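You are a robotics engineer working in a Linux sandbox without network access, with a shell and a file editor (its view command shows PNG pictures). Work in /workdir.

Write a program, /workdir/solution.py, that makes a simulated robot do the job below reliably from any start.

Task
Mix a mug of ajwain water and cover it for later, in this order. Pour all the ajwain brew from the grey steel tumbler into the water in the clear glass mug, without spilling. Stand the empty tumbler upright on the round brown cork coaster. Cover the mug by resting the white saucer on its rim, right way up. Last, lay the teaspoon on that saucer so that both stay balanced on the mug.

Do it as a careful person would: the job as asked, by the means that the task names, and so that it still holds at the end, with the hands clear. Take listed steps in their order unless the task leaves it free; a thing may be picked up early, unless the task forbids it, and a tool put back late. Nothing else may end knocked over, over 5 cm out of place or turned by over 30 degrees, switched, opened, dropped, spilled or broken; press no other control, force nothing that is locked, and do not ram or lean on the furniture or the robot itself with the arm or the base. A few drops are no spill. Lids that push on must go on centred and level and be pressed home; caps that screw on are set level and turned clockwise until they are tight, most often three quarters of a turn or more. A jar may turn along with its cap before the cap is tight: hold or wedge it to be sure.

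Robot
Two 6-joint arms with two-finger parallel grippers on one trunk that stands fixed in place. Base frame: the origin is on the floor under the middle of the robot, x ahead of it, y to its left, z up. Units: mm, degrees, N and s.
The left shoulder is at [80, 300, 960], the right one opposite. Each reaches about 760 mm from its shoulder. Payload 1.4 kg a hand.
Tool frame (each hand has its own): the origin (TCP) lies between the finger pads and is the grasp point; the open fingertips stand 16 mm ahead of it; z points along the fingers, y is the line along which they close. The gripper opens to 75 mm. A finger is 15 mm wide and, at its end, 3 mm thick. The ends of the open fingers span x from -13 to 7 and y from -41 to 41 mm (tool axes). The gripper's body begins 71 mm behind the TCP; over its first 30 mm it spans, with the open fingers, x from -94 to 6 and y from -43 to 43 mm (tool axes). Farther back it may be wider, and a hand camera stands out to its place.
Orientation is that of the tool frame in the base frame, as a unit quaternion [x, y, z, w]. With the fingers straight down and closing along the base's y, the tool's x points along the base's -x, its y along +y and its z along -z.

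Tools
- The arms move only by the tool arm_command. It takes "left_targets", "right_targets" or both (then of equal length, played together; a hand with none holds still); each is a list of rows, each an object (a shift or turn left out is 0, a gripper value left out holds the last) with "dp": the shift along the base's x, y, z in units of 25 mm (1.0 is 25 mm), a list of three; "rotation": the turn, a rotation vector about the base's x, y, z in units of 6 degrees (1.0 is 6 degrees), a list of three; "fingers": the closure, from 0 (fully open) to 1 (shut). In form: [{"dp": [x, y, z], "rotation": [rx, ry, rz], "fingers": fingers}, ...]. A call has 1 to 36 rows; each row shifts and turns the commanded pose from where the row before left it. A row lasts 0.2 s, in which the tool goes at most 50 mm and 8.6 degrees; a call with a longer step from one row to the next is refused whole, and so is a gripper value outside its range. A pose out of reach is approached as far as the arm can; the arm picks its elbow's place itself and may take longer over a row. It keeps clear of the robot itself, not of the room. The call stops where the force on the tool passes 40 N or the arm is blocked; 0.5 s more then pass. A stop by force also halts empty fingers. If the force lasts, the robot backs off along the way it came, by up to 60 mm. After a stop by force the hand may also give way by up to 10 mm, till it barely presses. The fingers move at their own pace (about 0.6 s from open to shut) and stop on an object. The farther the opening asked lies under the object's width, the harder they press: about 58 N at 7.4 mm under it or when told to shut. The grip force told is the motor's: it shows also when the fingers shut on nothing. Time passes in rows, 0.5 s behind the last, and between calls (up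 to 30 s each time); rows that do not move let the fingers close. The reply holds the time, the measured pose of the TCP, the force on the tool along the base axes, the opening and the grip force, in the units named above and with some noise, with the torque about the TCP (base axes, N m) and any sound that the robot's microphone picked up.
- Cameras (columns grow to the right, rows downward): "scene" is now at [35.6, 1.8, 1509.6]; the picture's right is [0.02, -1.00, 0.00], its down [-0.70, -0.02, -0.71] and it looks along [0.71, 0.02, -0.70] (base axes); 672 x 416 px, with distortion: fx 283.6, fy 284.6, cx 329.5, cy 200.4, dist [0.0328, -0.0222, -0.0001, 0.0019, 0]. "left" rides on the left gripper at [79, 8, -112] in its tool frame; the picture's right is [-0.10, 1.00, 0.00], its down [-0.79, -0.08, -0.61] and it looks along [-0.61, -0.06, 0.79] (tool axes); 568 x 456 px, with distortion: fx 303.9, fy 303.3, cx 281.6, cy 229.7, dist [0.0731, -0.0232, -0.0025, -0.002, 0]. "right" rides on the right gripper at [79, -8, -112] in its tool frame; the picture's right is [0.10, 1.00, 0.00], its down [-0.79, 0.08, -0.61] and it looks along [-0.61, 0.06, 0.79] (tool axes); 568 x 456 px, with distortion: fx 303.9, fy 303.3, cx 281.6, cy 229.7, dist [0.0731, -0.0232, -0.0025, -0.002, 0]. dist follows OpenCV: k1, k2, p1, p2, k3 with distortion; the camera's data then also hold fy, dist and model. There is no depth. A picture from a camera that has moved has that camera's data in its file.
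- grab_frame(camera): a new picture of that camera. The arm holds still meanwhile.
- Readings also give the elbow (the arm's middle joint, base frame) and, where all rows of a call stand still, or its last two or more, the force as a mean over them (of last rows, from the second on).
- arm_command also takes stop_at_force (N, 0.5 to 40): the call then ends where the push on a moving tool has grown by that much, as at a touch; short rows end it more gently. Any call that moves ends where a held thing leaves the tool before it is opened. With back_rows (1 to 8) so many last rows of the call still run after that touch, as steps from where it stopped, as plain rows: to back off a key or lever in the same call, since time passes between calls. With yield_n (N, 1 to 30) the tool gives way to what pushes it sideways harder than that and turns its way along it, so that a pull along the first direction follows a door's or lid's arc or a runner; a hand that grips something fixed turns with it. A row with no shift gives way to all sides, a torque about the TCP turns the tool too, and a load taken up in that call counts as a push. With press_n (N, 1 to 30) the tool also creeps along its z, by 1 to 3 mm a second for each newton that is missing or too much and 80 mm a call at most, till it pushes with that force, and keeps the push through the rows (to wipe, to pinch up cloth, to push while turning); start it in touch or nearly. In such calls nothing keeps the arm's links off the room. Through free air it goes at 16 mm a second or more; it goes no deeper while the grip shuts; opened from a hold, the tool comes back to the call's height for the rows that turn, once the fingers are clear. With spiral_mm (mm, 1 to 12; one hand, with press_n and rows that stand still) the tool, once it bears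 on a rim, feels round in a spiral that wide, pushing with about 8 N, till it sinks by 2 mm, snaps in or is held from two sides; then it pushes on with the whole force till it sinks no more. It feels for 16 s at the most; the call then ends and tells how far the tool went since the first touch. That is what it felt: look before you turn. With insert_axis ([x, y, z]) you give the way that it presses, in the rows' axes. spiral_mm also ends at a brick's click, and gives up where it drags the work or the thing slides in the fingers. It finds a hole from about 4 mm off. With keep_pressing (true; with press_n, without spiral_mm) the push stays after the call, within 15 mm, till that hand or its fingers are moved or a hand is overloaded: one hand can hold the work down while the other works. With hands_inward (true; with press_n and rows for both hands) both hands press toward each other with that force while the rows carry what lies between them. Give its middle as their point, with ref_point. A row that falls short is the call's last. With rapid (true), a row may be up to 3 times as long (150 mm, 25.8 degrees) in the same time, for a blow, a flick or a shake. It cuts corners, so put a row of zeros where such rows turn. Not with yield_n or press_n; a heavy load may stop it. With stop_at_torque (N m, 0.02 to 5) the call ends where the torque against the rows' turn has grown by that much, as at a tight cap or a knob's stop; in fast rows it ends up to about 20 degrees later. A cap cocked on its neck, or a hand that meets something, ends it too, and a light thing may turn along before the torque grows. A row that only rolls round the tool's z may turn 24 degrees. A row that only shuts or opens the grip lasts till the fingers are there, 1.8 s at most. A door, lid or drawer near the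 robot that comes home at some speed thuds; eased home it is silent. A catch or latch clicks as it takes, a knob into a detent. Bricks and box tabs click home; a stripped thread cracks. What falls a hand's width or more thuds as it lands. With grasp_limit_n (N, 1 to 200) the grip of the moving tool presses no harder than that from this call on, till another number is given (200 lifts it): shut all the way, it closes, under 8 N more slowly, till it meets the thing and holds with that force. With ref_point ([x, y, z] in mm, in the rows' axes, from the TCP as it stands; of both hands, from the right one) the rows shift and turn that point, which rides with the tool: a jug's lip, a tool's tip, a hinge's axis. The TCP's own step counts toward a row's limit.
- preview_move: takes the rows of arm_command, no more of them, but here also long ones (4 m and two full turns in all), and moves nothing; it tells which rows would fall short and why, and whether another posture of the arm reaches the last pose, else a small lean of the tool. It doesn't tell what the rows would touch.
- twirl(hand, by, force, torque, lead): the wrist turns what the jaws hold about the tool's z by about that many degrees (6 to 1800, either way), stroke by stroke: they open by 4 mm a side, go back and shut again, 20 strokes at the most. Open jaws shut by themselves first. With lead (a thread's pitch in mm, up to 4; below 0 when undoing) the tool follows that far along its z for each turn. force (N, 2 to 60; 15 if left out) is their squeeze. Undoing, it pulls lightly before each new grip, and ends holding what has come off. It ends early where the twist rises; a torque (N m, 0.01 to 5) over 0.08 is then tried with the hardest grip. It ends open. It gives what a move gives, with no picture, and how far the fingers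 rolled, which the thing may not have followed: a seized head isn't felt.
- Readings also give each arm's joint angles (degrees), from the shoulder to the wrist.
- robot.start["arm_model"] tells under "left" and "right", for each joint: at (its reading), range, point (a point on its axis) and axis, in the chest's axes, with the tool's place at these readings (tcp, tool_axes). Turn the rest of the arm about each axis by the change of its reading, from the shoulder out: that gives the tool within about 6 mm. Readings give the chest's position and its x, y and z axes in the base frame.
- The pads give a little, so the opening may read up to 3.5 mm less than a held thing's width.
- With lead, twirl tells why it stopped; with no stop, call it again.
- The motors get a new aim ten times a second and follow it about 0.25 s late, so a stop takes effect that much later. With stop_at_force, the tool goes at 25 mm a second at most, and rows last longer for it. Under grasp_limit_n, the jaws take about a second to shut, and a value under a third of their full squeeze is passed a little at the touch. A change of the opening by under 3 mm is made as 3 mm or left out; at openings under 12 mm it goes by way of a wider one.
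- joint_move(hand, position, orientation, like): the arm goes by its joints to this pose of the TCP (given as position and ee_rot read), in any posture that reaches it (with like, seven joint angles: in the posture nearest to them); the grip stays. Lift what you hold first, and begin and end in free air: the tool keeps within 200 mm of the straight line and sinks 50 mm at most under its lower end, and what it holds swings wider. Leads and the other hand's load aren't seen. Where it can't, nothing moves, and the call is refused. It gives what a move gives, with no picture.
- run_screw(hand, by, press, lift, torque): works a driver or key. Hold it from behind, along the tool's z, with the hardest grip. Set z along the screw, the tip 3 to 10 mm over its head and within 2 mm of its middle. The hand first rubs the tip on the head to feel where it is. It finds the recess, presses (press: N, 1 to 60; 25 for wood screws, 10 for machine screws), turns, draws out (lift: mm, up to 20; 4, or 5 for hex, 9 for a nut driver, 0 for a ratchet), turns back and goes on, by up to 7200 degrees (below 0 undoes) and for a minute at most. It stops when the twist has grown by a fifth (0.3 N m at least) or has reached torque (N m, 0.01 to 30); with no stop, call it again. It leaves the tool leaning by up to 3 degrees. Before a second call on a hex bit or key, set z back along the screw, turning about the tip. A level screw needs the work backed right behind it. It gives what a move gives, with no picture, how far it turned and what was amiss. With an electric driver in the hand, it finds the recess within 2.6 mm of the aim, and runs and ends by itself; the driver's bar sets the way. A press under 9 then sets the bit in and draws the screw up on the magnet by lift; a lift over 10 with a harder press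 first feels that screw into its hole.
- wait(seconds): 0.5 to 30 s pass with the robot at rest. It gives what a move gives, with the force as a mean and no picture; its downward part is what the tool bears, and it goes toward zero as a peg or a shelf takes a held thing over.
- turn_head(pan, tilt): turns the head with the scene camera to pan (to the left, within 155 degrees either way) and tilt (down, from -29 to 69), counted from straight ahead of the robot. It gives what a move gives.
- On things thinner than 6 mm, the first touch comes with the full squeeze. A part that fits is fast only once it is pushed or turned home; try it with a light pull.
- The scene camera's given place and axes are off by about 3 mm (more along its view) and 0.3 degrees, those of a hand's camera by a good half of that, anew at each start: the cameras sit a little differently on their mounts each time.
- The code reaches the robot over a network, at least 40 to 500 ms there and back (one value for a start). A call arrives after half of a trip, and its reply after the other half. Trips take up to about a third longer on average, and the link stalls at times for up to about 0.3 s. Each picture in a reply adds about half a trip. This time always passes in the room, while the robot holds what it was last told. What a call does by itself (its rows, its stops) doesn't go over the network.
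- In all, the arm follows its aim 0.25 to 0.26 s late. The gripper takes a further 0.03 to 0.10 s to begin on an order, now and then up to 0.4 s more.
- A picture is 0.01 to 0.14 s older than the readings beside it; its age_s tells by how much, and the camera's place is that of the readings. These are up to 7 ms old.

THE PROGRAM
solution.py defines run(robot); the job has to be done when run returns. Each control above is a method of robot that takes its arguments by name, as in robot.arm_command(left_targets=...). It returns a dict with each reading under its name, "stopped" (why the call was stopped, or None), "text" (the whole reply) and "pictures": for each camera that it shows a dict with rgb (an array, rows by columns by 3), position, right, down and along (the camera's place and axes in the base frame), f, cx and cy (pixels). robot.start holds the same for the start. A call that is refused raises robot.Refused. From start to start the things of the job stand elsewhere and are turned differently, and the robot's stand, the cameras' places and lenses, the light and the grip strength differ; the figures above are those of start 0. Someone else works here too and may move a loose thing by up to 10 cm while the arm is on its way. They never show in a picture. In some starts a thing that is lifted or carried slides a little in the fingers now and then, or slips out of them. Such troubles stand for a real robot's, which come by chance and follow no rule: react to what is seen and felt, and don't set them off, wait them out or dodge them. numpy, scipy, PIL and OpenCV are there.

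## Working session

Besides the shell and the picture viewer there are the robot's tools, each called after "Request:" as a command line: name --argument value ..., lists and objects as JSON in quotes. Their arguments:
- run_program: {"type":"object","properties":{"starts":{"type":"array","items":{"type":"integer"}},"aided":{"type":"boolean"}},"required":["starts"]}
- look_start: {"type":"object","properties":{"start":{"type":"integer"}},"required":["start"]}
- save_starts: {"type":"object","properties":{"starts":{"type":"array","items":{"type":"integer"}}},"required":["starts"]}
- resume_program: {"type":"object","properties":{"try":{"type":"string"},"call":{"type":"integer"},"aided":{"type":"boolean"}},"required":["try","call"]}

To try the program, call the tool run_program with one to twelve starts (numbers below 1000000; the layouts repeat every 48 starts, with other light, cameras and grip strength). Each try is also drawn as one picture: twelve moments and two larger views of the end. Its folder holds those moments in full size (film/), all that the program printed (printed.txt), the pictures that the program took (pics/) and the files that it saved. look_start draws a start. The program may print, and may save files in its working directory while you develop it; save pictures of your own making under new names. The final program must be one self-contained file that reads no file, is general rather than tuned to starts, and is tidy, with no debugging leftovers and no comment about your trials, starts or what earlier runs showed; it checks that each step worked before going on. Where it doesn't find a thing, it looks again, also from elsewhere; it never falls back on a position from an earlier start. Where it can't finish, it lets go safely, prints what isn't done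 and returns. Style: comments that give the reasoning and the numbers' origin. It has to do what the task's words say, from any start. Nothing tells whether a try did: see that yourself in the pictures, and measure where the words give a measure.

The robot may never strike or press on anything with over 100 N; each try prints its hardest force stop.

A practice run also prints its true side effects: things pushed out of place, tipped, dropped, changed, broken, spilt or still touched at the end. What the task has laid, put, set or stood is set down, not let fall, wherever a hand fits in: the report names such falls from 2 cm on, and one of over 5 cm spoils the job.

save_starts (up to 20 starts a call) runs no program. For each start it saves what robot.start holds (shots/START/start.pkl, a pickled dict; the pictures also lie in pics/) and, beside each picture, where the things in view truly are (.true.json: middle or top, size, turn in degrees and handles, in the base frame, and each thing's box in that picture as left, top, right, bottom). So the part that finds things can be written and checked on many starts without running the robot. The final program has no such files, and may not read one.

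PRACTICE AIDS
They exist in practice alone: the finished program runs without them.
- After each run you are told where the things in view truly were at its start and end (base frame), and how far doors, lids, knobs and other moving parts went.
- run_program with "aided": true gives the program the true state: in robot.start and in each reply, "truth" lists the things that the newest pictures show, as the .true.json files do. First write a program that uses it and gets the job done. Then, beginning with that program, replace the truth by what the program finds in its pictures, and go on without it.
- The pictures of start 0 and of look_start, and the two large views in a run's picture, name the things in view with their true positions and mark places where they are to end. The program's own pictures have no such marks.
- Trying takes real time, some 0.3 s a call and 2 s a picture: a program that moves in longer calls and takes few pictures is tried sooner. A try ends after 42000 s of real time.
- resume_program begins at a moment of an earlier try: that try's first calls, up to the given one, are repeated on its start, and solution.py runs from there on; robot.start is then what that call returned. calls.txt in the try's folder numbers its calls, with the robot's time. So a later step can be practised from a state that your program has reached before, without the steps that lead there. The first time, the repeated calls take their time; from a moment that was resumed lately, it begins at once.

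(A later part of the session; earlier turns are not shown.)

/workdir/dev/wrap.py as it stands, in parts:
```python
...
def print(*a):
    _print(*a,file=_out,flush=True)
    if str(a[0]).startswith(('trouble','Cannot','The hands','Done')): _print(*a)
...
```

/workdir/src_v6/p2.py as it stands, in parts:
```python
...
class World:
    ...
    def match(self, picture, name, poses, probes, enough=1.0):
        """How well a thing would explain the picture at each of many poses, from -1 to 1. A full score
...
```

Request:
run_program --starts '[30,34,40,1,2,3]' --aided true

```text
start 30: the program ran to its end; ended at 537 s after 222 calls; force stops 0; side effects: none; picture: runs/021_start30/film.png
truly, at the start (base frame, mm): steel tumbler middle [463.0, 68.0, 957.0], turned -178.0 degrees; glass mug middle [632.0, 90.0, 955.0], turned 54.0 degrees; coaster middle [761.0, 57.0, 913.0], turned -86.0 degrees; saucer middle [650.0, -198.0, 920.0], turned 116.0 degrees; rim of the glass mug top [623.0, 78.0, 1000.0], turned -138.0 degrees; teaspoon middle [438.0, -63.0, 918.0], turned -125.0 degrees; kitchen scale tare button middle [628.0, 459.0, 929.0], slid to -0.0 (shut 0.0, open 2.0)
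truly, at the end (base frame, mm): steel tumbler middle [758.0, 54.0, 963.0], turned 164.0 degrees; glass mug middle [632.0, 90.0, 955.0], turned 54.0 degrees; saucer middle [623.0, 79.0, 1008.0], turned 139.0 degrees; rim of the glass mug top [623.0, 78.0, 1000.0], turned -138.0 degrees; teaspoon middle [624.0, 77.0, 1023.0], turned -147.0 degrees; kitchen scale tare button middle [628.0, 459.0, 929.0], slid to -0.0 (shut 0.0, open 2.0)
truly, parts that move: kitchen scale tare button slides from 0 (shut) to 2 (open) mm: -0 at the start, -0 to -0 on the way, -0 at the end; grinder dial turns from 0 (shut) to 144 (open) degrees: 0 at the start, 0 to 0 on the way, 0 at the end; kettle switch turns from 0 (shut) to 14 (open) degrees: 0 at the start, 0 to 0 on the way, 0 at the end; kettle lid turns from 0 (shut) to 82 (open) degrees: -0 at the start, -0 to -0 on the way, -0 at the end; narrow unit drawer slides from 0 (shut) to 475 (open) mm: 0 at the start, 0 to 0 on the way, 0 at the end; top drawer slides from 0 (shut) to 475 (open) mm: 0 at the start, 0 to 0 on the way, 0 at the end
Done.

start 34: the program ran to its end; ended at 529 s after 257 calls; force stops 0; side effects: none; picture: runs/021_start34/film.png
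truly, at the start (base frame, mm): steel tumbler middle [532.0, 161.0, 957.0], turned -94.0 degrees; glass mug middle [569.0, 43.0, 955.0], turned 114.0 degrees; coaster middle [788.0, 44.0, 913.0], turned 61.0 degrees; saucer middle [642.0, -187.0, 920.0], turned -113.0 degrees; rim of the glass mug top [575.0, 29.0, 1000.0], turned -78.0 degrees; teaspoon middle [426.0, -178.0, 918.0], turned 107.0 degrees; right counter cupboard door middle [424.0, -259.0, 511.0], turned to 0.0 degrees (shut 0.0, open 108.0); kitchen scale tare button middle [678.0, 459.0, 929.0], slid to -0.0 (shut 0.0, open 2.0); left counter cupboard door middle [424.0, 139.0, 511.0], turned to 0.0 degrees (shut 0.0, open 108.0)
truly, at the end (base frame, mm): steel tumbler middle [774.0, 45.0, 963.0], turned -43.0 degrees; glass mug middle [569.0, 43.0, 955.0], turned 113.0 degrees; coaster middle [788.0, 44.0, 913.0], turned 61.0 degrees; saucer middle [576.0, 29.0, 1008.0], turned -110.0 degrees; rim of the glass mug top [575.0, 29.0, 1000.0], turned -79.0 degrees; teaspoon middle [558.0, 17.0, 1020.0], turned 32.0 degrees
truly, parts that move: right counter cupboard door turns from 0 (shut) to 108 (open) degrees: 0 at the start, 0 to 0 on the way, 0 at the end; kitchen scale tare button slides from 0 (shut) to 2 (open) mm: -0 at the start, -0 to -0 on the way, -0 at the end; left counter cupboard door turns from 0 (shut) to 108 (open) degrees: 0 at the start, 0 to 0 on the way, 0 at the end; grinder dial turns from 0 (shut) to 144 (open) degrees: 0 at the start, 0 to 0 on the way, 0 at the end; kettle switch turns from 0 (shut) to 14 (open) degrees: 0 at the start, 0 to 0 on the way, 0 at the end; kettle lid turns from 0 (shut) to 82 (open) degrees: -0 at the start, -0 to -0 on the way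, -0 at the end; narrow unit drawer slides from 0 (shut) to 475 (open) mm: 0 at the start, 0 to 0 on the way, 0 at the end; top drawer slides from 0 (shut) to 475 (open) mm: 0 at the start, 0 to 0 on the way, 0 at the end
Done.

start 40: the program ran to its end; ended at 492 s after 216 calls; force stops 0; side effects: none; picture: runs/021_start40/film.png
truly, at the start (base frame, mm): steel tumbler middle [460.0, 161.0, 957.0], turned 8.0 degrees; glass mug middle [592.0, 30.0, 955.0], turned 84.0 degrees; coaster middle [765.0, 27.0, 913.0], turned -138.0 degrees; saucer middle [644.0, -145.0, 920.0], turned -9.0 degrees; rim of the glass mug top [591.0, 15.0, 1000.0], turned -108.0 degrees; teaspoon middle [513.0, -48.0, 918.0], turned -95.0 degrees; right counter cupboard door middle [424.0, -259.0, 511.0], turned to 0.0 degrees (shut 0.0, open 108.0); kitchen scale tare button middle [678.0, 459.0, 929.0], slid to -0.0 (shut 0.0, open 2.0); left counter cupboard door middle [424.0, 139.0, 511.0], turned to 0.0 degrees (shut 0.0, open 108.0)
truly, at the end (base frame, mm): steel tumbler middle [756.0, 24.0, 963.0], turned -40.0 degrees; glass mug middle [592.0, 30.0, 955.0], turned 84.0 degrees; coaster middle [765.0, 27.0, 913.0], turned -138.0 degrees; saucer middle [590.0, 15.0, 1008.0], turned 5.0 degrees; rim of the glass mug top [591.0, 15.0, 1000.0], turned -108.0 degrees; teaspoon middle [590.0, 18.0, 1022.0], turned -150.0 degrees
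truly, parts that move: right counter cupboard door turns from 0 (shut) to 108 (open) degrees: 0 at the start, 0 to 0 on the way, 0 at the end; kitchen scale tare button slides from 0 (shut) to 2 (open) mm: -0 at the start, -0 to -0 on the way, -0 at the end; left counter cupboard door turns from 0 (shut) to 108 (open) degrees: 0 at the start, 0 to 0 on the way, 0 at the end; grinder dial turns from 0 (shut) to 144 (open) degrees: 0 at the start, 0 to 0 on the way, 0 at the end; kettle switch turns from 0 (shut) to 14 (open) degrees: 0 at the start, 0 to 0 on the way, 0 at the end; kettle lid turns from 0 (shut) to 82 (open) degrees: -0 at the start, -0 to -0 on the way, -0 at the end; top drawer slides from 0 (shut) to 475 (open) mm: 0 at the start, 0 to 0 on the way, 0 at the end; narrow unit drawer slides from 0 (shut) to 475 (open) mm: 0 at the start, 0 to 0 on the way, 0 at the end
Done.

start 1: the program ran to its end; ended at 390 s after 181 calls; force stops 0; side effects: none; picture: runs/021_start1/film.png
truly, at the start (base frame, mm): steel tumbler middle [575.0, 161.0, 957.0], turned 64.0 degrees; glass mug middle [635.0, -100.0, 955.0], turned 0.0 degrees; coaster middle [614.0, 31.0, 913.0], turned 25.0 degrees; saucer middle [700.0, -259.0, 920.0], turned 120.0 degrees; rim of the glass mug top [620.0, -100.0, 1000.0], turned 168.0 degrees; teaspoon middle [470.0, -80.0, 918.0], turned 120.0 degrees; kitchen scale tare button middle [678.0, 359.0, 929.0], slid to -0.0 (shut 0.0, open 2.0); right counter cupboard door middle [424.0, -359.0, 511.0], turned to 0.0 degrees (shut 0.0, open 108.0); top drawer middle [622.0, 540.0, 779.0], slid to 0.0 (shut 0.0, open 475.0)
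truly, at the end (base frame, mm): steel tumbler middle [619.0, 37.0, 963.0], turned 10.0 degrees; glass mug middle [635.0, -100.0, 955.0], turned 0.0 degrees; coaster middle [614.0, 31.0, 913.0], turned 25.0 degrees; saucer middle [621.0, -100.0, 1008.0], turned 134.0 degrees; rim of the glass mug top [620.0, -100.0, 1000.0], turned 168.0 degrees; teaspoon middle [611.0, -93.0, 1023.0], turned 145.0 degrees
truly, parts that move: kitchen scale tare button slides from 0 (shut) to 2 (open) mm: -0 at the start, -0 to -0 on the way, -0 at the end; right counter cupboard door turns from 0 (shut) to 108 (open) degrees: 0 at the start, 0 to 0 on the way, 0 at the end; top drawer slides from 0 (shut) to 475 (open) mm: 0 at the start, 0 to 0 on the way, 0 at the end; grinder dial turns from 0 (shut) to 144 (open) degrees: 0 at the start, 0 to 0 on the way, 0 at the end; kettle switch turns from 0 (shut) to 14 (open) degrees: 0 at the start, 0 to 0 on the way, 0 at the end; kettle lid turns from 0 (shut) to 82 (open) degrees: -0 at the start, -0 to -0 on the way, -0 at the end; left counter cupboard door turns from 0 (shut) to 108 (open) degrees: 0 at the start, 0 to 0 on the way, 0 at the end
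Done.

start 2: the program ran to its end; ended at 323 s after 176 calls; force stops 0; side effects: none; picture: runs/021_start2/film.png
truly, at the start (base frame, mm): steel tumbler middle [456.0, 103.0, 957.0], turned -33.0 degrees; glass mug middle [614.0, 52.0, 955.0], turned 166.0 degrees; coaster middle [687.0, 206.0, 913.0], turned -61.0 degrees; saucer middle [633.0, -233.0, 920.0], turned 139.0 degrees; rim of the glass mug top [629.0, 48.0, 1000.0], turned -26.0 degrees; teaspoon middle [377.0, -146.0, 918.0], turned -58.0 degrees; narrow unit drawer middle [574.0, -610.0, 781.0], slid to 0.0 (shut 0.0, open 475.0)
truly, at the end (base frame, mm): steel tumbler middle [689.0, 207.0, 963.0], turned -16.0 degrees; glass mug middle [614.0, 52.0, 955.0], turned 166.0 degrees; coaster middle [687.0, 206.0, 913.0], turned -61.0 degrees; saucer middle [630.0, 50.0, 1008.0], turned 163.0 degrees; rim of the glass mug top [629.0, 48.0, 1000.0], turned -26.0 degrees; teaspoon middle [623.0, 53.0, 1022.0], turned -23.0 degrees; kitchen scale tare button middle [628.0, 509.0, 929.0], slid to -0.0 (shut 0.0, open 2.0)
truly, parts that move: narrow unit drawer slides from 0 (shut) to 475 (open) mm: 0 at the start, 0 to 0 on the way, 0 at the end; kitchen scale tare button slides from 0 (shut) to 2 (open) mm: -0 at the start, -0 to -0 on the way, -0 at the end; grinder dial turns from 0 (shut) to 144 (open) degrees: 0 at the start, 0 to 0 on the way, 0 at the end; kettle switch turns from 0 (shut) to 14 (open) degrees: 0 at the start, 0 to 0 on the way, 0 at the end; kettle lid turns from 0 (shut) to 82 (open) degrees: -0 at the start, -0 to -0 on the way, -0 at the end; induction plate heat dial turns from 210 (shut) to 0 (open) degrees: 210 at the start, 210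 to 210 on the way, 210 at the end; right counter cupboard door turns from 0 (shut) to 108 (open) degrees: 0 at the start, 0 to 0 on the way, 0 at the end; top drawer slides from 0 (shut) to 475 (open) mm: 0 at the start, 0 to 0 on the way, 0 at the end
Done.

start 3: the program ran to its end; ended at 458 s after 210 calls; force stops 0; side effects: none; picture: runs/021_start3/film.png
truly, at the start (base frame, mm): steel tumbler middle [408.0, 154.0, 957.0], turned -113.0 degrees; glass mug middle [680.0, 27.0, 955.0], turned 13.0 degrees; coaster middle [606.0, 144.0, 913.0], turned 85.0 degrees; saucer middle [595.0, -201.0, 920.0], turned -140.0 degrees; rim of the glass mug top [665.0, 24.0, 1000.0], turned -179.0 degrees; teaspoon middle [395.0, -204.0, 918.0], turned 5.0 degrees; kitchen scale tare button middle [628.0, 409.0, 929.0], slid to -0.0 (shut 0.0, open 2.0)
truly, at the end (base frame, mm): steel tumbler middle [607.0, 145.0, 963.0], turned -105.0 degrees; glass mug middle [680.0, 27.0, 955.0], turned 13.0 degrees; coaster middle [606.0, 144.0, 913.0], turned 85.0 degrees; saucer middle [668.0, 26.0, 1008.0], turned -77.0 degrees; rim of the glass mug top [665.0, 24.0, 1000.0], turned -179.0 degrees; teaspoon middle [641.0, 5.0, 1017.0], turned 27.0 degrees; kitchen scale tare button middle [628.0, 409.0, 929.0], slid to -0.0 (shut 0.0, open 2.0)
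truly, parts that move: kitchen scale tare button slides from 0 (shut) to 2 (open) mm: -0 at the start, -0 to -0 on the way, -0 at the end; grinder dial turns from 0 (shut) to 144 (open) degrees: 0 at the start, 0 to 0 on the way, 0 at the end; kettle switch turns from 0 (shut) to 14 (open) degrees: 0 at the start, 0 to 0 on the way, 0 at the end; kettle lid turns from 0 (shut) to 82 (open) degrees: -0 at the start, -0 to -0 on the way, -0 at the end; left counter cupboard door turns from 0 (shut) to 108 (open) degrees: 0 at the start, 0 to 0 on the way, 0 at the end; top drawer slides from 0 (shut) to 475 (open) mm: 0 at the start, 0 to 0 on the way, 0 at the end; right counter cupboard door turns from 0 (shut) to 108 (open) degrees: 0 at the start, 0 to 0 on the way, 0 at the end
trouble: the saucer slipped out of the fingers
Done.
```

```bash
cd /workdir; cat runs/021_start3/dev.txt | cut -c1-220; cat runs/021_start3/printed.txt | tail -20
```

```text
     #5 scene  find-sau!  find-coa!  find-tum!  find-mug!  find-tea!
     #8 left  sau+
     #10 left  sau+ mug+
     #12 left  coa+ mug+
     #14 left  sau+ coa+ tum+ mug+
     #16 scene sau+ coa+ tum+ mug+ tea+
     #19 right coa+ tum+ mug+
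     #21 right sau+ mug+
     #24 right tum+
     #26 right sau+ mug+
     #28 scene sau+ coa+ tum+ mug+ tea+
     #29 scene sau+ coa+ tum+ mug+ tea+
fetch tumbler 27.755346183439794 26.634739398477294 False
PICK tumbler left 0
     #32 scene sau+ coa+ tum+ mug+ tea+
     #33 left  sau+ coa+ tum+ mug+0.73
     #35 scene sau+ coa+ tum+ mug+ tea+
     #36 left  sau+ coa+ tum+
 106 #38 line    l err [-3.8  2.7 -7.4  0.5  1.4  0.2] w 75.1 | est [402.4 153.9 956.5] 0 | true [408 154 957] tilt 0 yaw -113.0
 111 #42 settle  l err [-0.4 -0.1  0.5  0.1  0.2  0.1] w 75.1 | est [402.4 153.9 956.5] 0 | true [408 154 957] tilt 0 yaw -113.0
 113 #44 jaws0   l  w 65.6 | est [402.4 153.9 956.5] 0 | true [408 153 958] tilt 3 yaw -112.0
 116 #46 line    l err [ 1.5 -0.4  3.9 -0.3 -0.4  0. ] w 65.6 | est [402.9 153.8 990. ] 0 | true [409 152 992] tilt 2 yaw -112.0
     #47 grip  tum w65.6 [-2. -1. -2.  1. -0. -1.] d8 h29 p28 lean 1
fetch tumbler 26.595455171868366 0 False
     #49 grip  tum w65.6 [ 1. -0. -0.  0. -0. -0.] d8 h30 p28 lean 0
     #50 scene sau+ tea+  find-mug?
     #51 left  sau+ tum+ mug+ d[-1.9 -0.7 -2.4  0.7 -0.5 -0.8]
 127 #53 line    l err [-1.4  1.  -5.   0.5  0.8 -0. ] w 65.6 | est [ 513.9  -39.9 1007.8] 1 | true [ 520  -40 1007] tilt 3 yaw -113.0
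water -0.02 -0.04
     #56 grip  tum w65.3 [ 0.  0.  0. -0. -0.  0.] d8 h30 p29 lean 45
     #58 grip  tum w65.3 [ 0. -0. -1. -0. -0.  0.] d9 h29 p29 lean 60
     #60 grip  tum w65.3 [-0.  0. -0. -0. -0.  0.] d9 h29 p29 lean 83
     #62 grip  tum w65.3 [ 1.  0.  3.  0.  1. -0.] d7 h31 p29 lean 106
     #68 grip  tum w65.3 [ 0. -0.  0.  0.  0.  0.] d7 h32 p28 lean 1
water -0.00 -0.21
fetch tumbler 0.0 0 False
     #71 grip  tum w65.1 [-0. -0. -1.  0.  1. -0.] d8 h31 p27 lean 1
     #72 scene sau+ coa+ mug+ tea+
     #73 left  coa+ tum+ mug- d[-1.  -0.7 -1.4  0.5  1.2 -0.8]
 190 #75 line    l err [-0.  -0.2  1.2 -0.1 -0.4 -0.2] w 65.1 | est [548.4 158.9 992.2] 0 | true [554 160 991] tilt 1 yaw -105.0
SET tumbler [600.4 144.1 916.5] lean 0 pitch 27
 194 #77 line    l err [ 1.9  0.2  3.4  0.1 -0.7  0.2] w 65.1 | est [602.3 144.3 974.5] 1 | true [609 146 974] tilt 1 yaw -105.0
 196 #79 settle  l err [ 0.1 -0.4  1.1 -0.   0.1 -0.2] w 65.1 | est [600.5 143.7 972.1] 0 | true [607 145 972] tilt 1 yaw -105.0
 199 #81 line    l err [ 0.6  0.2  2.5 -0.2 -0.2  0. ] w 65.1 | est [601.  144.3 963.5] 0 | true [607 145 963] tilt 1 yaw -105.0
 202 #84 jaws75  l  w 75.1 | est [601.1 144.2 963. ] 0 | true [607 145 963] tilt 0 yaw -105.0
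 206 #86 line    l err [-1.8  0.2 -3.   0.1  0.6  0. ] w 75.1 | est [601.1 144.2 963. ] 0 | true [607 145 963] tilt 0 yaw -105.0
     #88 scene sau+ coa+ tum+ mug+ tea+
     #89 scene sau+ coa+ tum+ mug+ tea+
fetch saucer 1.4509861651494318 0.6937454638704935 False
PICK saucer left 1
     #93 scene tum+ tea+  find-sau?
     #94 left  sau+
     #97 scene sau+ tum+ mug+ tea+
     #98 left  sau+
 245 #100 line    l err [ 0.4 -0.1  1.8 -0.2 -0.1 -0.2] w 22.4 | est [ 589.3 -202.2  920.1] 0 | true [ 595 -201  920] tilt 0 yaw -140.0
 245 #101 settle  l err [ 0.4 -0.1  1.8 -0.2 -0.1 -0.2] w 22.4 | est [ 589.3 -202.2  920.1] 0 | true [ 595 -201  920] tilt 0 yaw -140.0
 247 #103 jaws0   l  w 1.6 | est [ 589.3 -202.2  920.1] 0 | true [ 597 -202  922] tilt 3 yaw -139.0
 250 #105 line    l err [-0.4  1.4 -8.8  1.   0.8  0.2] w 1.6 | est [ 591.1 -201.1  944.6] 0 | true [ 595 -200  935] tilt 8 yaw -139.0
     #106 grip  sau w1.6 [ 0. -1.  2. -7.  2. -1.]  lean 8
fetch saucer 0.6145345027926837 0 False
   [107] arm_command stopped=stopped in row 14 (left hand): the held thing left the tool; the commanded pose is now the measured one 
trouble: the saucer slipped out of the fingers
 261 #110 line    l err [ 0.1  0.5 -3.4 -0.   0.4  0.3] w 30.0 | est [ 582.3 -121.1  920. ] 0 | true [ 517 -111  920] tilt 0 yaw -102.0
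     #113 scene sau- find-sau=[-70.5   8.9] coa+ tum+ mug+ tea+ MOVED saucer [-78.  90.   0.]
fetch saucer 1.373276218908845 0.6881356790851911 False
PICK saucer left 1
     #117 scene tum+ tea+  find-sau?
     #118 left  sau+ tea+
     #121 scene sau+ coa+ tum+ mug+ tea+
     #122 left  sau+ mug+
 300 #124 line    l err [ 0.6  0.1  0.5 -0.4 -0.2  0.1] w 21.9 | est [ 511.4 -112.2  920.4] 0 | true [ 517 -111  920] tilt 0 yaw -102.0
 300 #125 settle  l err [ 0.6  0.1  0.5 -0.4 -0.2  0.1] w 21.9 | est [ 511.4 -112.2  920.4] 0 | true [ 517 -111  920] tilt 0 yaw -102.0
 302 #127 jaws0   l  w 1.6 | est [ 511.4 -112.2  920.4] 0 | true [ 519 -112  922] tilt 3 yaw -101.0
 305 #129 line    l err [ 0.   0.2 -3.   0.2  0.5  0.4] w 1.6 | est [ 514.3 -113.8  952.9] 1 | true [ 518 -112  944] tilt 7 yaw -101.0
     #130 grip  sau w1.6 [ 0. -1. -1. -7.  2. -1.]  lean 7
fetch saucer 1.752163556665517 0 False
     #132 grip  sau w1.6 [ 0. -1. -2. -0.  0.  0.]  lean 1
     #133 scene sau+ tea+  find-mug?
     #134 left  sau+ coa+ mug+ d[ 0.5 -1.6 -0.1 -7.1  2.  -0.9]
 316 #136 line    l err [-1.4  0.7 -5.2  0.3  0.6 -0.1] w 1.6 | est [ 650.2   26.8 1027.2] 1 | true [ 656   30 1026] tilt 0 yaw -77.0
SET saucer [661.2  22.9 998.3] lean 0 pitch 21
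 319 #138 line    l err [-0.4  0.3 -0.1  0.   0.4  0.1] w 1.6 | est [ 660.8   23.4 1015.6] 0 | true [ 666   28 1014] tilt 1 yaw -77.0
 319 #139 settle  l err [-0.4  0.3 -0.1  0.   0.4  0.1] w 1.6 | est [ 660.8   23.4 1015.6] 0 | true [ 666   28 1014] tilt 1 yaw -77.0
 322 #141 line    l err [ 0.6 -0.1  3.2 -0.4 -1.1  0.2] w 1.6 | est [ 662.   23. 1011.] 1 | true [ 668   27 1010] tilt 2 yaw -77.0
 325 #144 jaws22  l  w 21.6 | est [ 662.2   22.9 1008.3] 0 | true [ 668   26 1008] tilt 3 yaw -77.0
 329 #146 line    l err [-2.7  2.2 -8.7  0.2  1.7  0.3] w 21.6 | est [ 662.2   22.9 1008.3] 0 | true [ 668   26 1008] tilt 3 yaw -77.0
     #149 scene sau+ coa+ tum+ mug+ tea+
     #150 scene sau+ coa+ tum+ mug+ tea+
fetch teaspoon 59.80591860048545 23.819923637821336 False
PICK teaspoon right 6
     #153 scene sau+ coa+ tum+ mug+ tea+
     #154 right coa+ tum+ tea+
     #156 scene sau+ coa+ tum+ mug+  find-tea? MOVED teaspoon [ 17. -58.   0.]
     #157 right coa+ tum+0.68 mug+ tea- find-tea?
     #160 left   find-tea?
     #162 left  tea- find-tea?
     #167 scene sau+ coa+ tum+ mug+ tea- find-tea=[ 12.7 -58.5]
fetch teaspoon 60.048971883245684 23.820991133607972 False
PICK teaspoon right 6
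     #170 scene sau+ coa+ tum+ mug+ tea+
     #171 right sau+ coa+ tum+ mug+ tea+
     #173 scene sau+ coa+ tum+ mug+  find-tea?
     #174 right coa+ tum+ mug+ tea+
 409 #177 line    r err [ 1.2  0.2  1.3 -0.  -0.5  0.3] w 30.0 | est [ 413.  -263.3  917. ] 0 yaw 7 | true [ 412 -262  918] tilt 13 yaw 6.0
 411 #179 settle  r err [ 0.2  0.8  0.9  0.3 -0.3 -0. ] w 30.0 | est [ 413.  -263.3  917. ] 0 yaw 7 | true [ 412 -262  918] tilt 13 yaw 6.0
 413 #181 line    r err [ 2.3 -0.3  3.4  0.1 -0.9  0. ] w 30.0 | est [ 413.  -263.3  917. ] 0 yaw 7 | true [ 412 -262  918] tilt 13 yaw 6.0
 415 #183 jaws0   r  w 5.7 | est [ 413.  -263.3  917. ] 0 yaw 7 | true [ 413 -261  918] tilt 14 yaw 5.0
 418 #185 line    r err [ 1.5 -1.3  1.3 -0.4 -0.2 -0.2] w 5.4 | est [ 418.4 -262.8  949.1] 1 yaw 7 | true [ 413 -264  948] tilt 14 yaw 4.0
fetch teaspoon 46.73042825217501 0 False
     #189 scene sau+ coa+ tum+ mug+
     #190 right sau+ tum+0.72
 431 #192 line    r err [  0.   -0.4 -10.9  -0.6   0.9   0.1] w 5.4 | est [ 639.9   12.1 1047.4] 7 yaw 28 | true [ 635    4 1045] tilt 20 yaw 24.0
SET teaspoon [ 654.1   20.1 1029.9] lean 8 pitch 31
 433 #194 line    r err [-0.1  0.2  1.5 -0.2  0.1  0.4] w 5.4 | est [ 653.    20.  1046.2] 8 yaw 29 | true [ 648   12 1045] tilt 21 yaw 24.0
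 433 #195 settle  r err [-0.1  0.2  1.5 -0.2  0.1  0.4] w 5.4 | est [ 653.    20.  1046.2] 8 yaw 29 | true [ 648   12 1045] tilt 21 yaw 24.0
 436 #197 line    r err [ 0.5  0.3 -4.9 -0.2  0.5 -0.3] w 5.4 | est [ 653.8   19.8 1029.7] 7 yaw 28 | true [ 649   12 1027] tilt 21 yaw 23.0
 439 #200 jaws30  r  w 30.5 | est [ 654.5   20.2 1016.5] 0 yaw 28 | true [ 641    5 1017] tilt 19 yaw 27.0
 443 #202 line    r err [ 0.5  0.7  4.5  0.3 -0.5  0.1] w 30.5 | est [ 654.5   20.2 1016.5] 0 yaw 28 | true [ 641    5 1017] tilt 19 yaw 27.0
     #205 scene sau+ coa+ tum+ mug+
dark 0.144
     #207 scene sau+ coa+ tum+ mug+
     #208 scene sau+ coa+ tum+ mug+
     #209 scene sau+ coa+ tum+ mug+
dark 0.144
Done.
trouble: the saucer slipped out of the fingers
Done.
```

View /workdir/runs/021_start3/film.png

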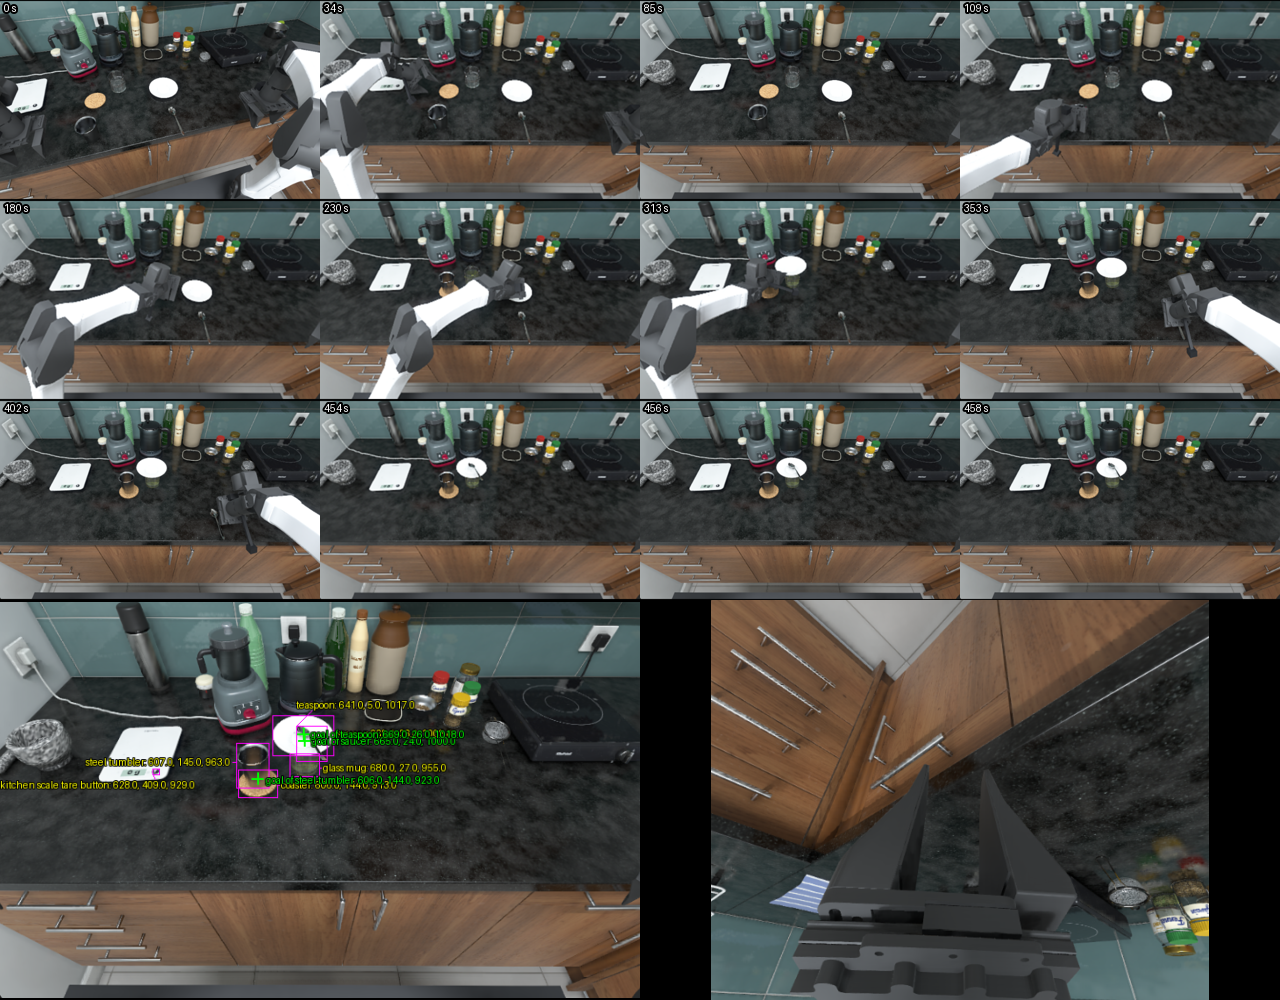

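```bash
cd /workdir; python - <<'E'
import os,re,collections
d=collections.defaultdict(list)
for r in sorted(os.listdir('runs')):
    m=re.match(r'(\d+)_start(\d+)$',r)
    if m: d[int(m[2])%48].append(int(m[1]))
print({k:d[k][-1] if d[k] else None for k in range(48)})
E
cat dev/c24.py; for s in 30 34 40 1 2; do echo == $s; grep -E "PICK|SET|trouble|MOVED|LOST|stopped|fetch" runs/021_start$s/dev.txt | cut -c1-150 | grep -v "^fetch.* 0 False"; done
```

```text
{0: 13, 1: 21, 2: 21, 3: 21, 4: 7, 5: None, 6: None, 7: None, 8: 6, 9: None, 10: None, 11: None, 12: None, 13: 7, 14: 14, 15: None, 16: None, 17: None, 18: None, 19: 19, 20: None, 21: None, 22: 20, 23: None, 24: 20, 25: 20, 26: None, 27: None, 28: None, 29: None, 30: 21, 31: None, 32: None, 33: 14, 34: 21, 35: None, 36: None, 37: None, 38: None, 39: None, 40: 21, 41: None, 42: None, 43: None, 44: None, 45: None, 46: 19, 47: None}
from lib import *
for run in sorted(glob.glob('/workdir/runs/01[4-9]*')+glob.glob('/workdir/runs/0[2-9]*')):
    if len(sys.argv)>1 and not any(a in run for a in sys.argv[1:]): continue
    if not os.path.exists(run+'/log.pkl') or '018' in run: continue
    s,log=pickle.load(open(run+'/log.pkl','rb')); T={}
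    for k,kw,r in log:
        if isinstance(r,dict):
            for t in r.get('truth',[]): T[t['name']]=t
    if not T: continue
    c=lambda n: np.array(T[TN[n]].get('centre') or T[TN[n]]['top'])
    L=open(run+'/dev.txt').read().split('\n')
    print(os.path.basename(run),'tum %.0f tilt %s'%(length((c('tumbler')-c('coaster'))[:2]),T[TN['tumbler']]['tilt']),'sau %.0f'%length((c('saucer')-c('mug'))[:2]),'tea %.0f'%length((c('teaspoon')-c('saucer'))[:2]),' '.join(l[5:8]+l.split()[2][0]+l.split()[3] for l in L if l.startswith('PICK')),'t=%d'%max(r.get('clock',0) for k,_,r in log if isinstance(r,dict)))
== 30
fetch tumbler 64.72059944836796 14.720599448367965 False
PICK tumbler left 0
fetch tumbler 12.0 530.5964725777984 True
SET tumbler [500. 180. 910.] lean 0 pitch 29
fetch tumbler 530.4884292760482 530.4884292760482 False
PICK tumbler left 3
     #94 scene sau+ coa+ mug+0.70 tea+  find-tum? MOVED tumbler [-50.  14.   0.]
fetch tumbler 530.8131259499238 530.3851503610583 False
PICK tumbler left 3
fetch tumbler 246.89008749850643 529.2823041277251 False
SET tumbler [761.   60.2 931.9] lean 10 pitch 14
fetch saucer 2.057187765462004 0.7376460651203175 False
PICK saucer right 0
SET saucer [622.9  81.8 999.2] lean 0 pitch 22
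fetch teaspoon 35.514509100828214 9.82626960746072 False
PICK teaspoon right 21
SET teaspoon [ 621.3   80.3 1032.6] lean 14 pitch 25
== 34
fetch tumbler 64.02437438093528 14.024374380935289 False
PICK tumbler left 0
fetch tumbler 8.948629973696216 193.52946451573038 True
SET tumbler [ 500. -120.  910.] lean 0 pitch 29
fetch tumbler 194.3500372438882 193.51670391055487 False
PICK tumbler left 1
fetch tumbler 36.0 193.08857216729166 True
SET tumbler [500.  180.  912.7] lean 6 pitch 27
fetch tumbler 181.2965625760284 181.2965625760284 False
PICK tumbler left 1
     #119 scene sau+ coa+ tum+ mug+ tea+ MOVED tumbler [ 10. 300.   0.]
fetch tumbler 178.88932190277143 179.7379103285906 False
SET tumbler [748.8  56.1 929.4] lean 4 pitch 18
     #169 scene sau+ coa+ tum+ mug+ tea+ MOVED tumbler [18. -9.  0.]
fetch saucer 4.340930284546212 0.6445947779885345 False
PICK saucer right 0
SET saucer [566.1  31.8 999.6] lean 0 pitch 22
fetch teaspoon 18.272168826388683 8.85638233438289 False
PICK teaspoon right 12
SET teaspoon [ 557.6   26.3 1017.4] lean 4 pitch 43
== 40
fetch tumbler 65.23131062025843 15.231310620258428 False
PICK tumbler right 0
fetch tumbler 10.715476147877101 207.45482572546126 True
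SET tumbler [500. 150. 910.] lean 0 pitch 29
fetch tumbler 207.92055177374175 207.92055177374175 False
PICK tumbler left 2
fetch tumbler 118.7287467021935 200.49830345994576 False
SET tumbler [748.6  31.6 928.6] lean 2 pitch 16
fetch saucer 1.6296235906404548 0.7676483238880096 False
PICK saucer right 0
SET saucer [583.1  15.8 998.9] lean 0 pitch 21
fetch teaspoon 73.1668646539666 9.863091113162383 False
PICK teaspoon right 21
SET teaspoon [ 582.3   17.3 1020.3] lean 4 pitch 35
== 1
fetch tumbler 31.056993344052657 14.440532281819983 False
PICK tumbler right 0
SET tumbler [614.8  33.7 916.8] lean 2 pitch 26
fetch saucer 1.3478561512339953 0.6609851202691246 False
PICK saucer right 0
SET saucer [622.3 -98.2 999.1] lean 0 pitch 22
fetch teaspoon 46.59783583916506 9.760589907515307 False
PICK teaspoon left 21
SET teaspoon [ 622.5  -97.7 1031.7] lean 14 pitch 25
== 2
fetch tumbler 15.57706577162088 15.57706577162088 False
PICK tumbler left 0
SET tumbler [683.1 202.9 916. ] lean 0 pitch 28
fetch saucer 1.721260709485128 0.6187872317920068 False
PICK saucer right 0
SET saucer [625.1  44.4 999.1] lean 0 pitch 22
fetch teaspoon 19.088123949623597 10.530021849575721 False
PICK teaspoon left 12
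SET teaspoon [ 625.6   46.6 1020.2] lean 0 pitch 39
```

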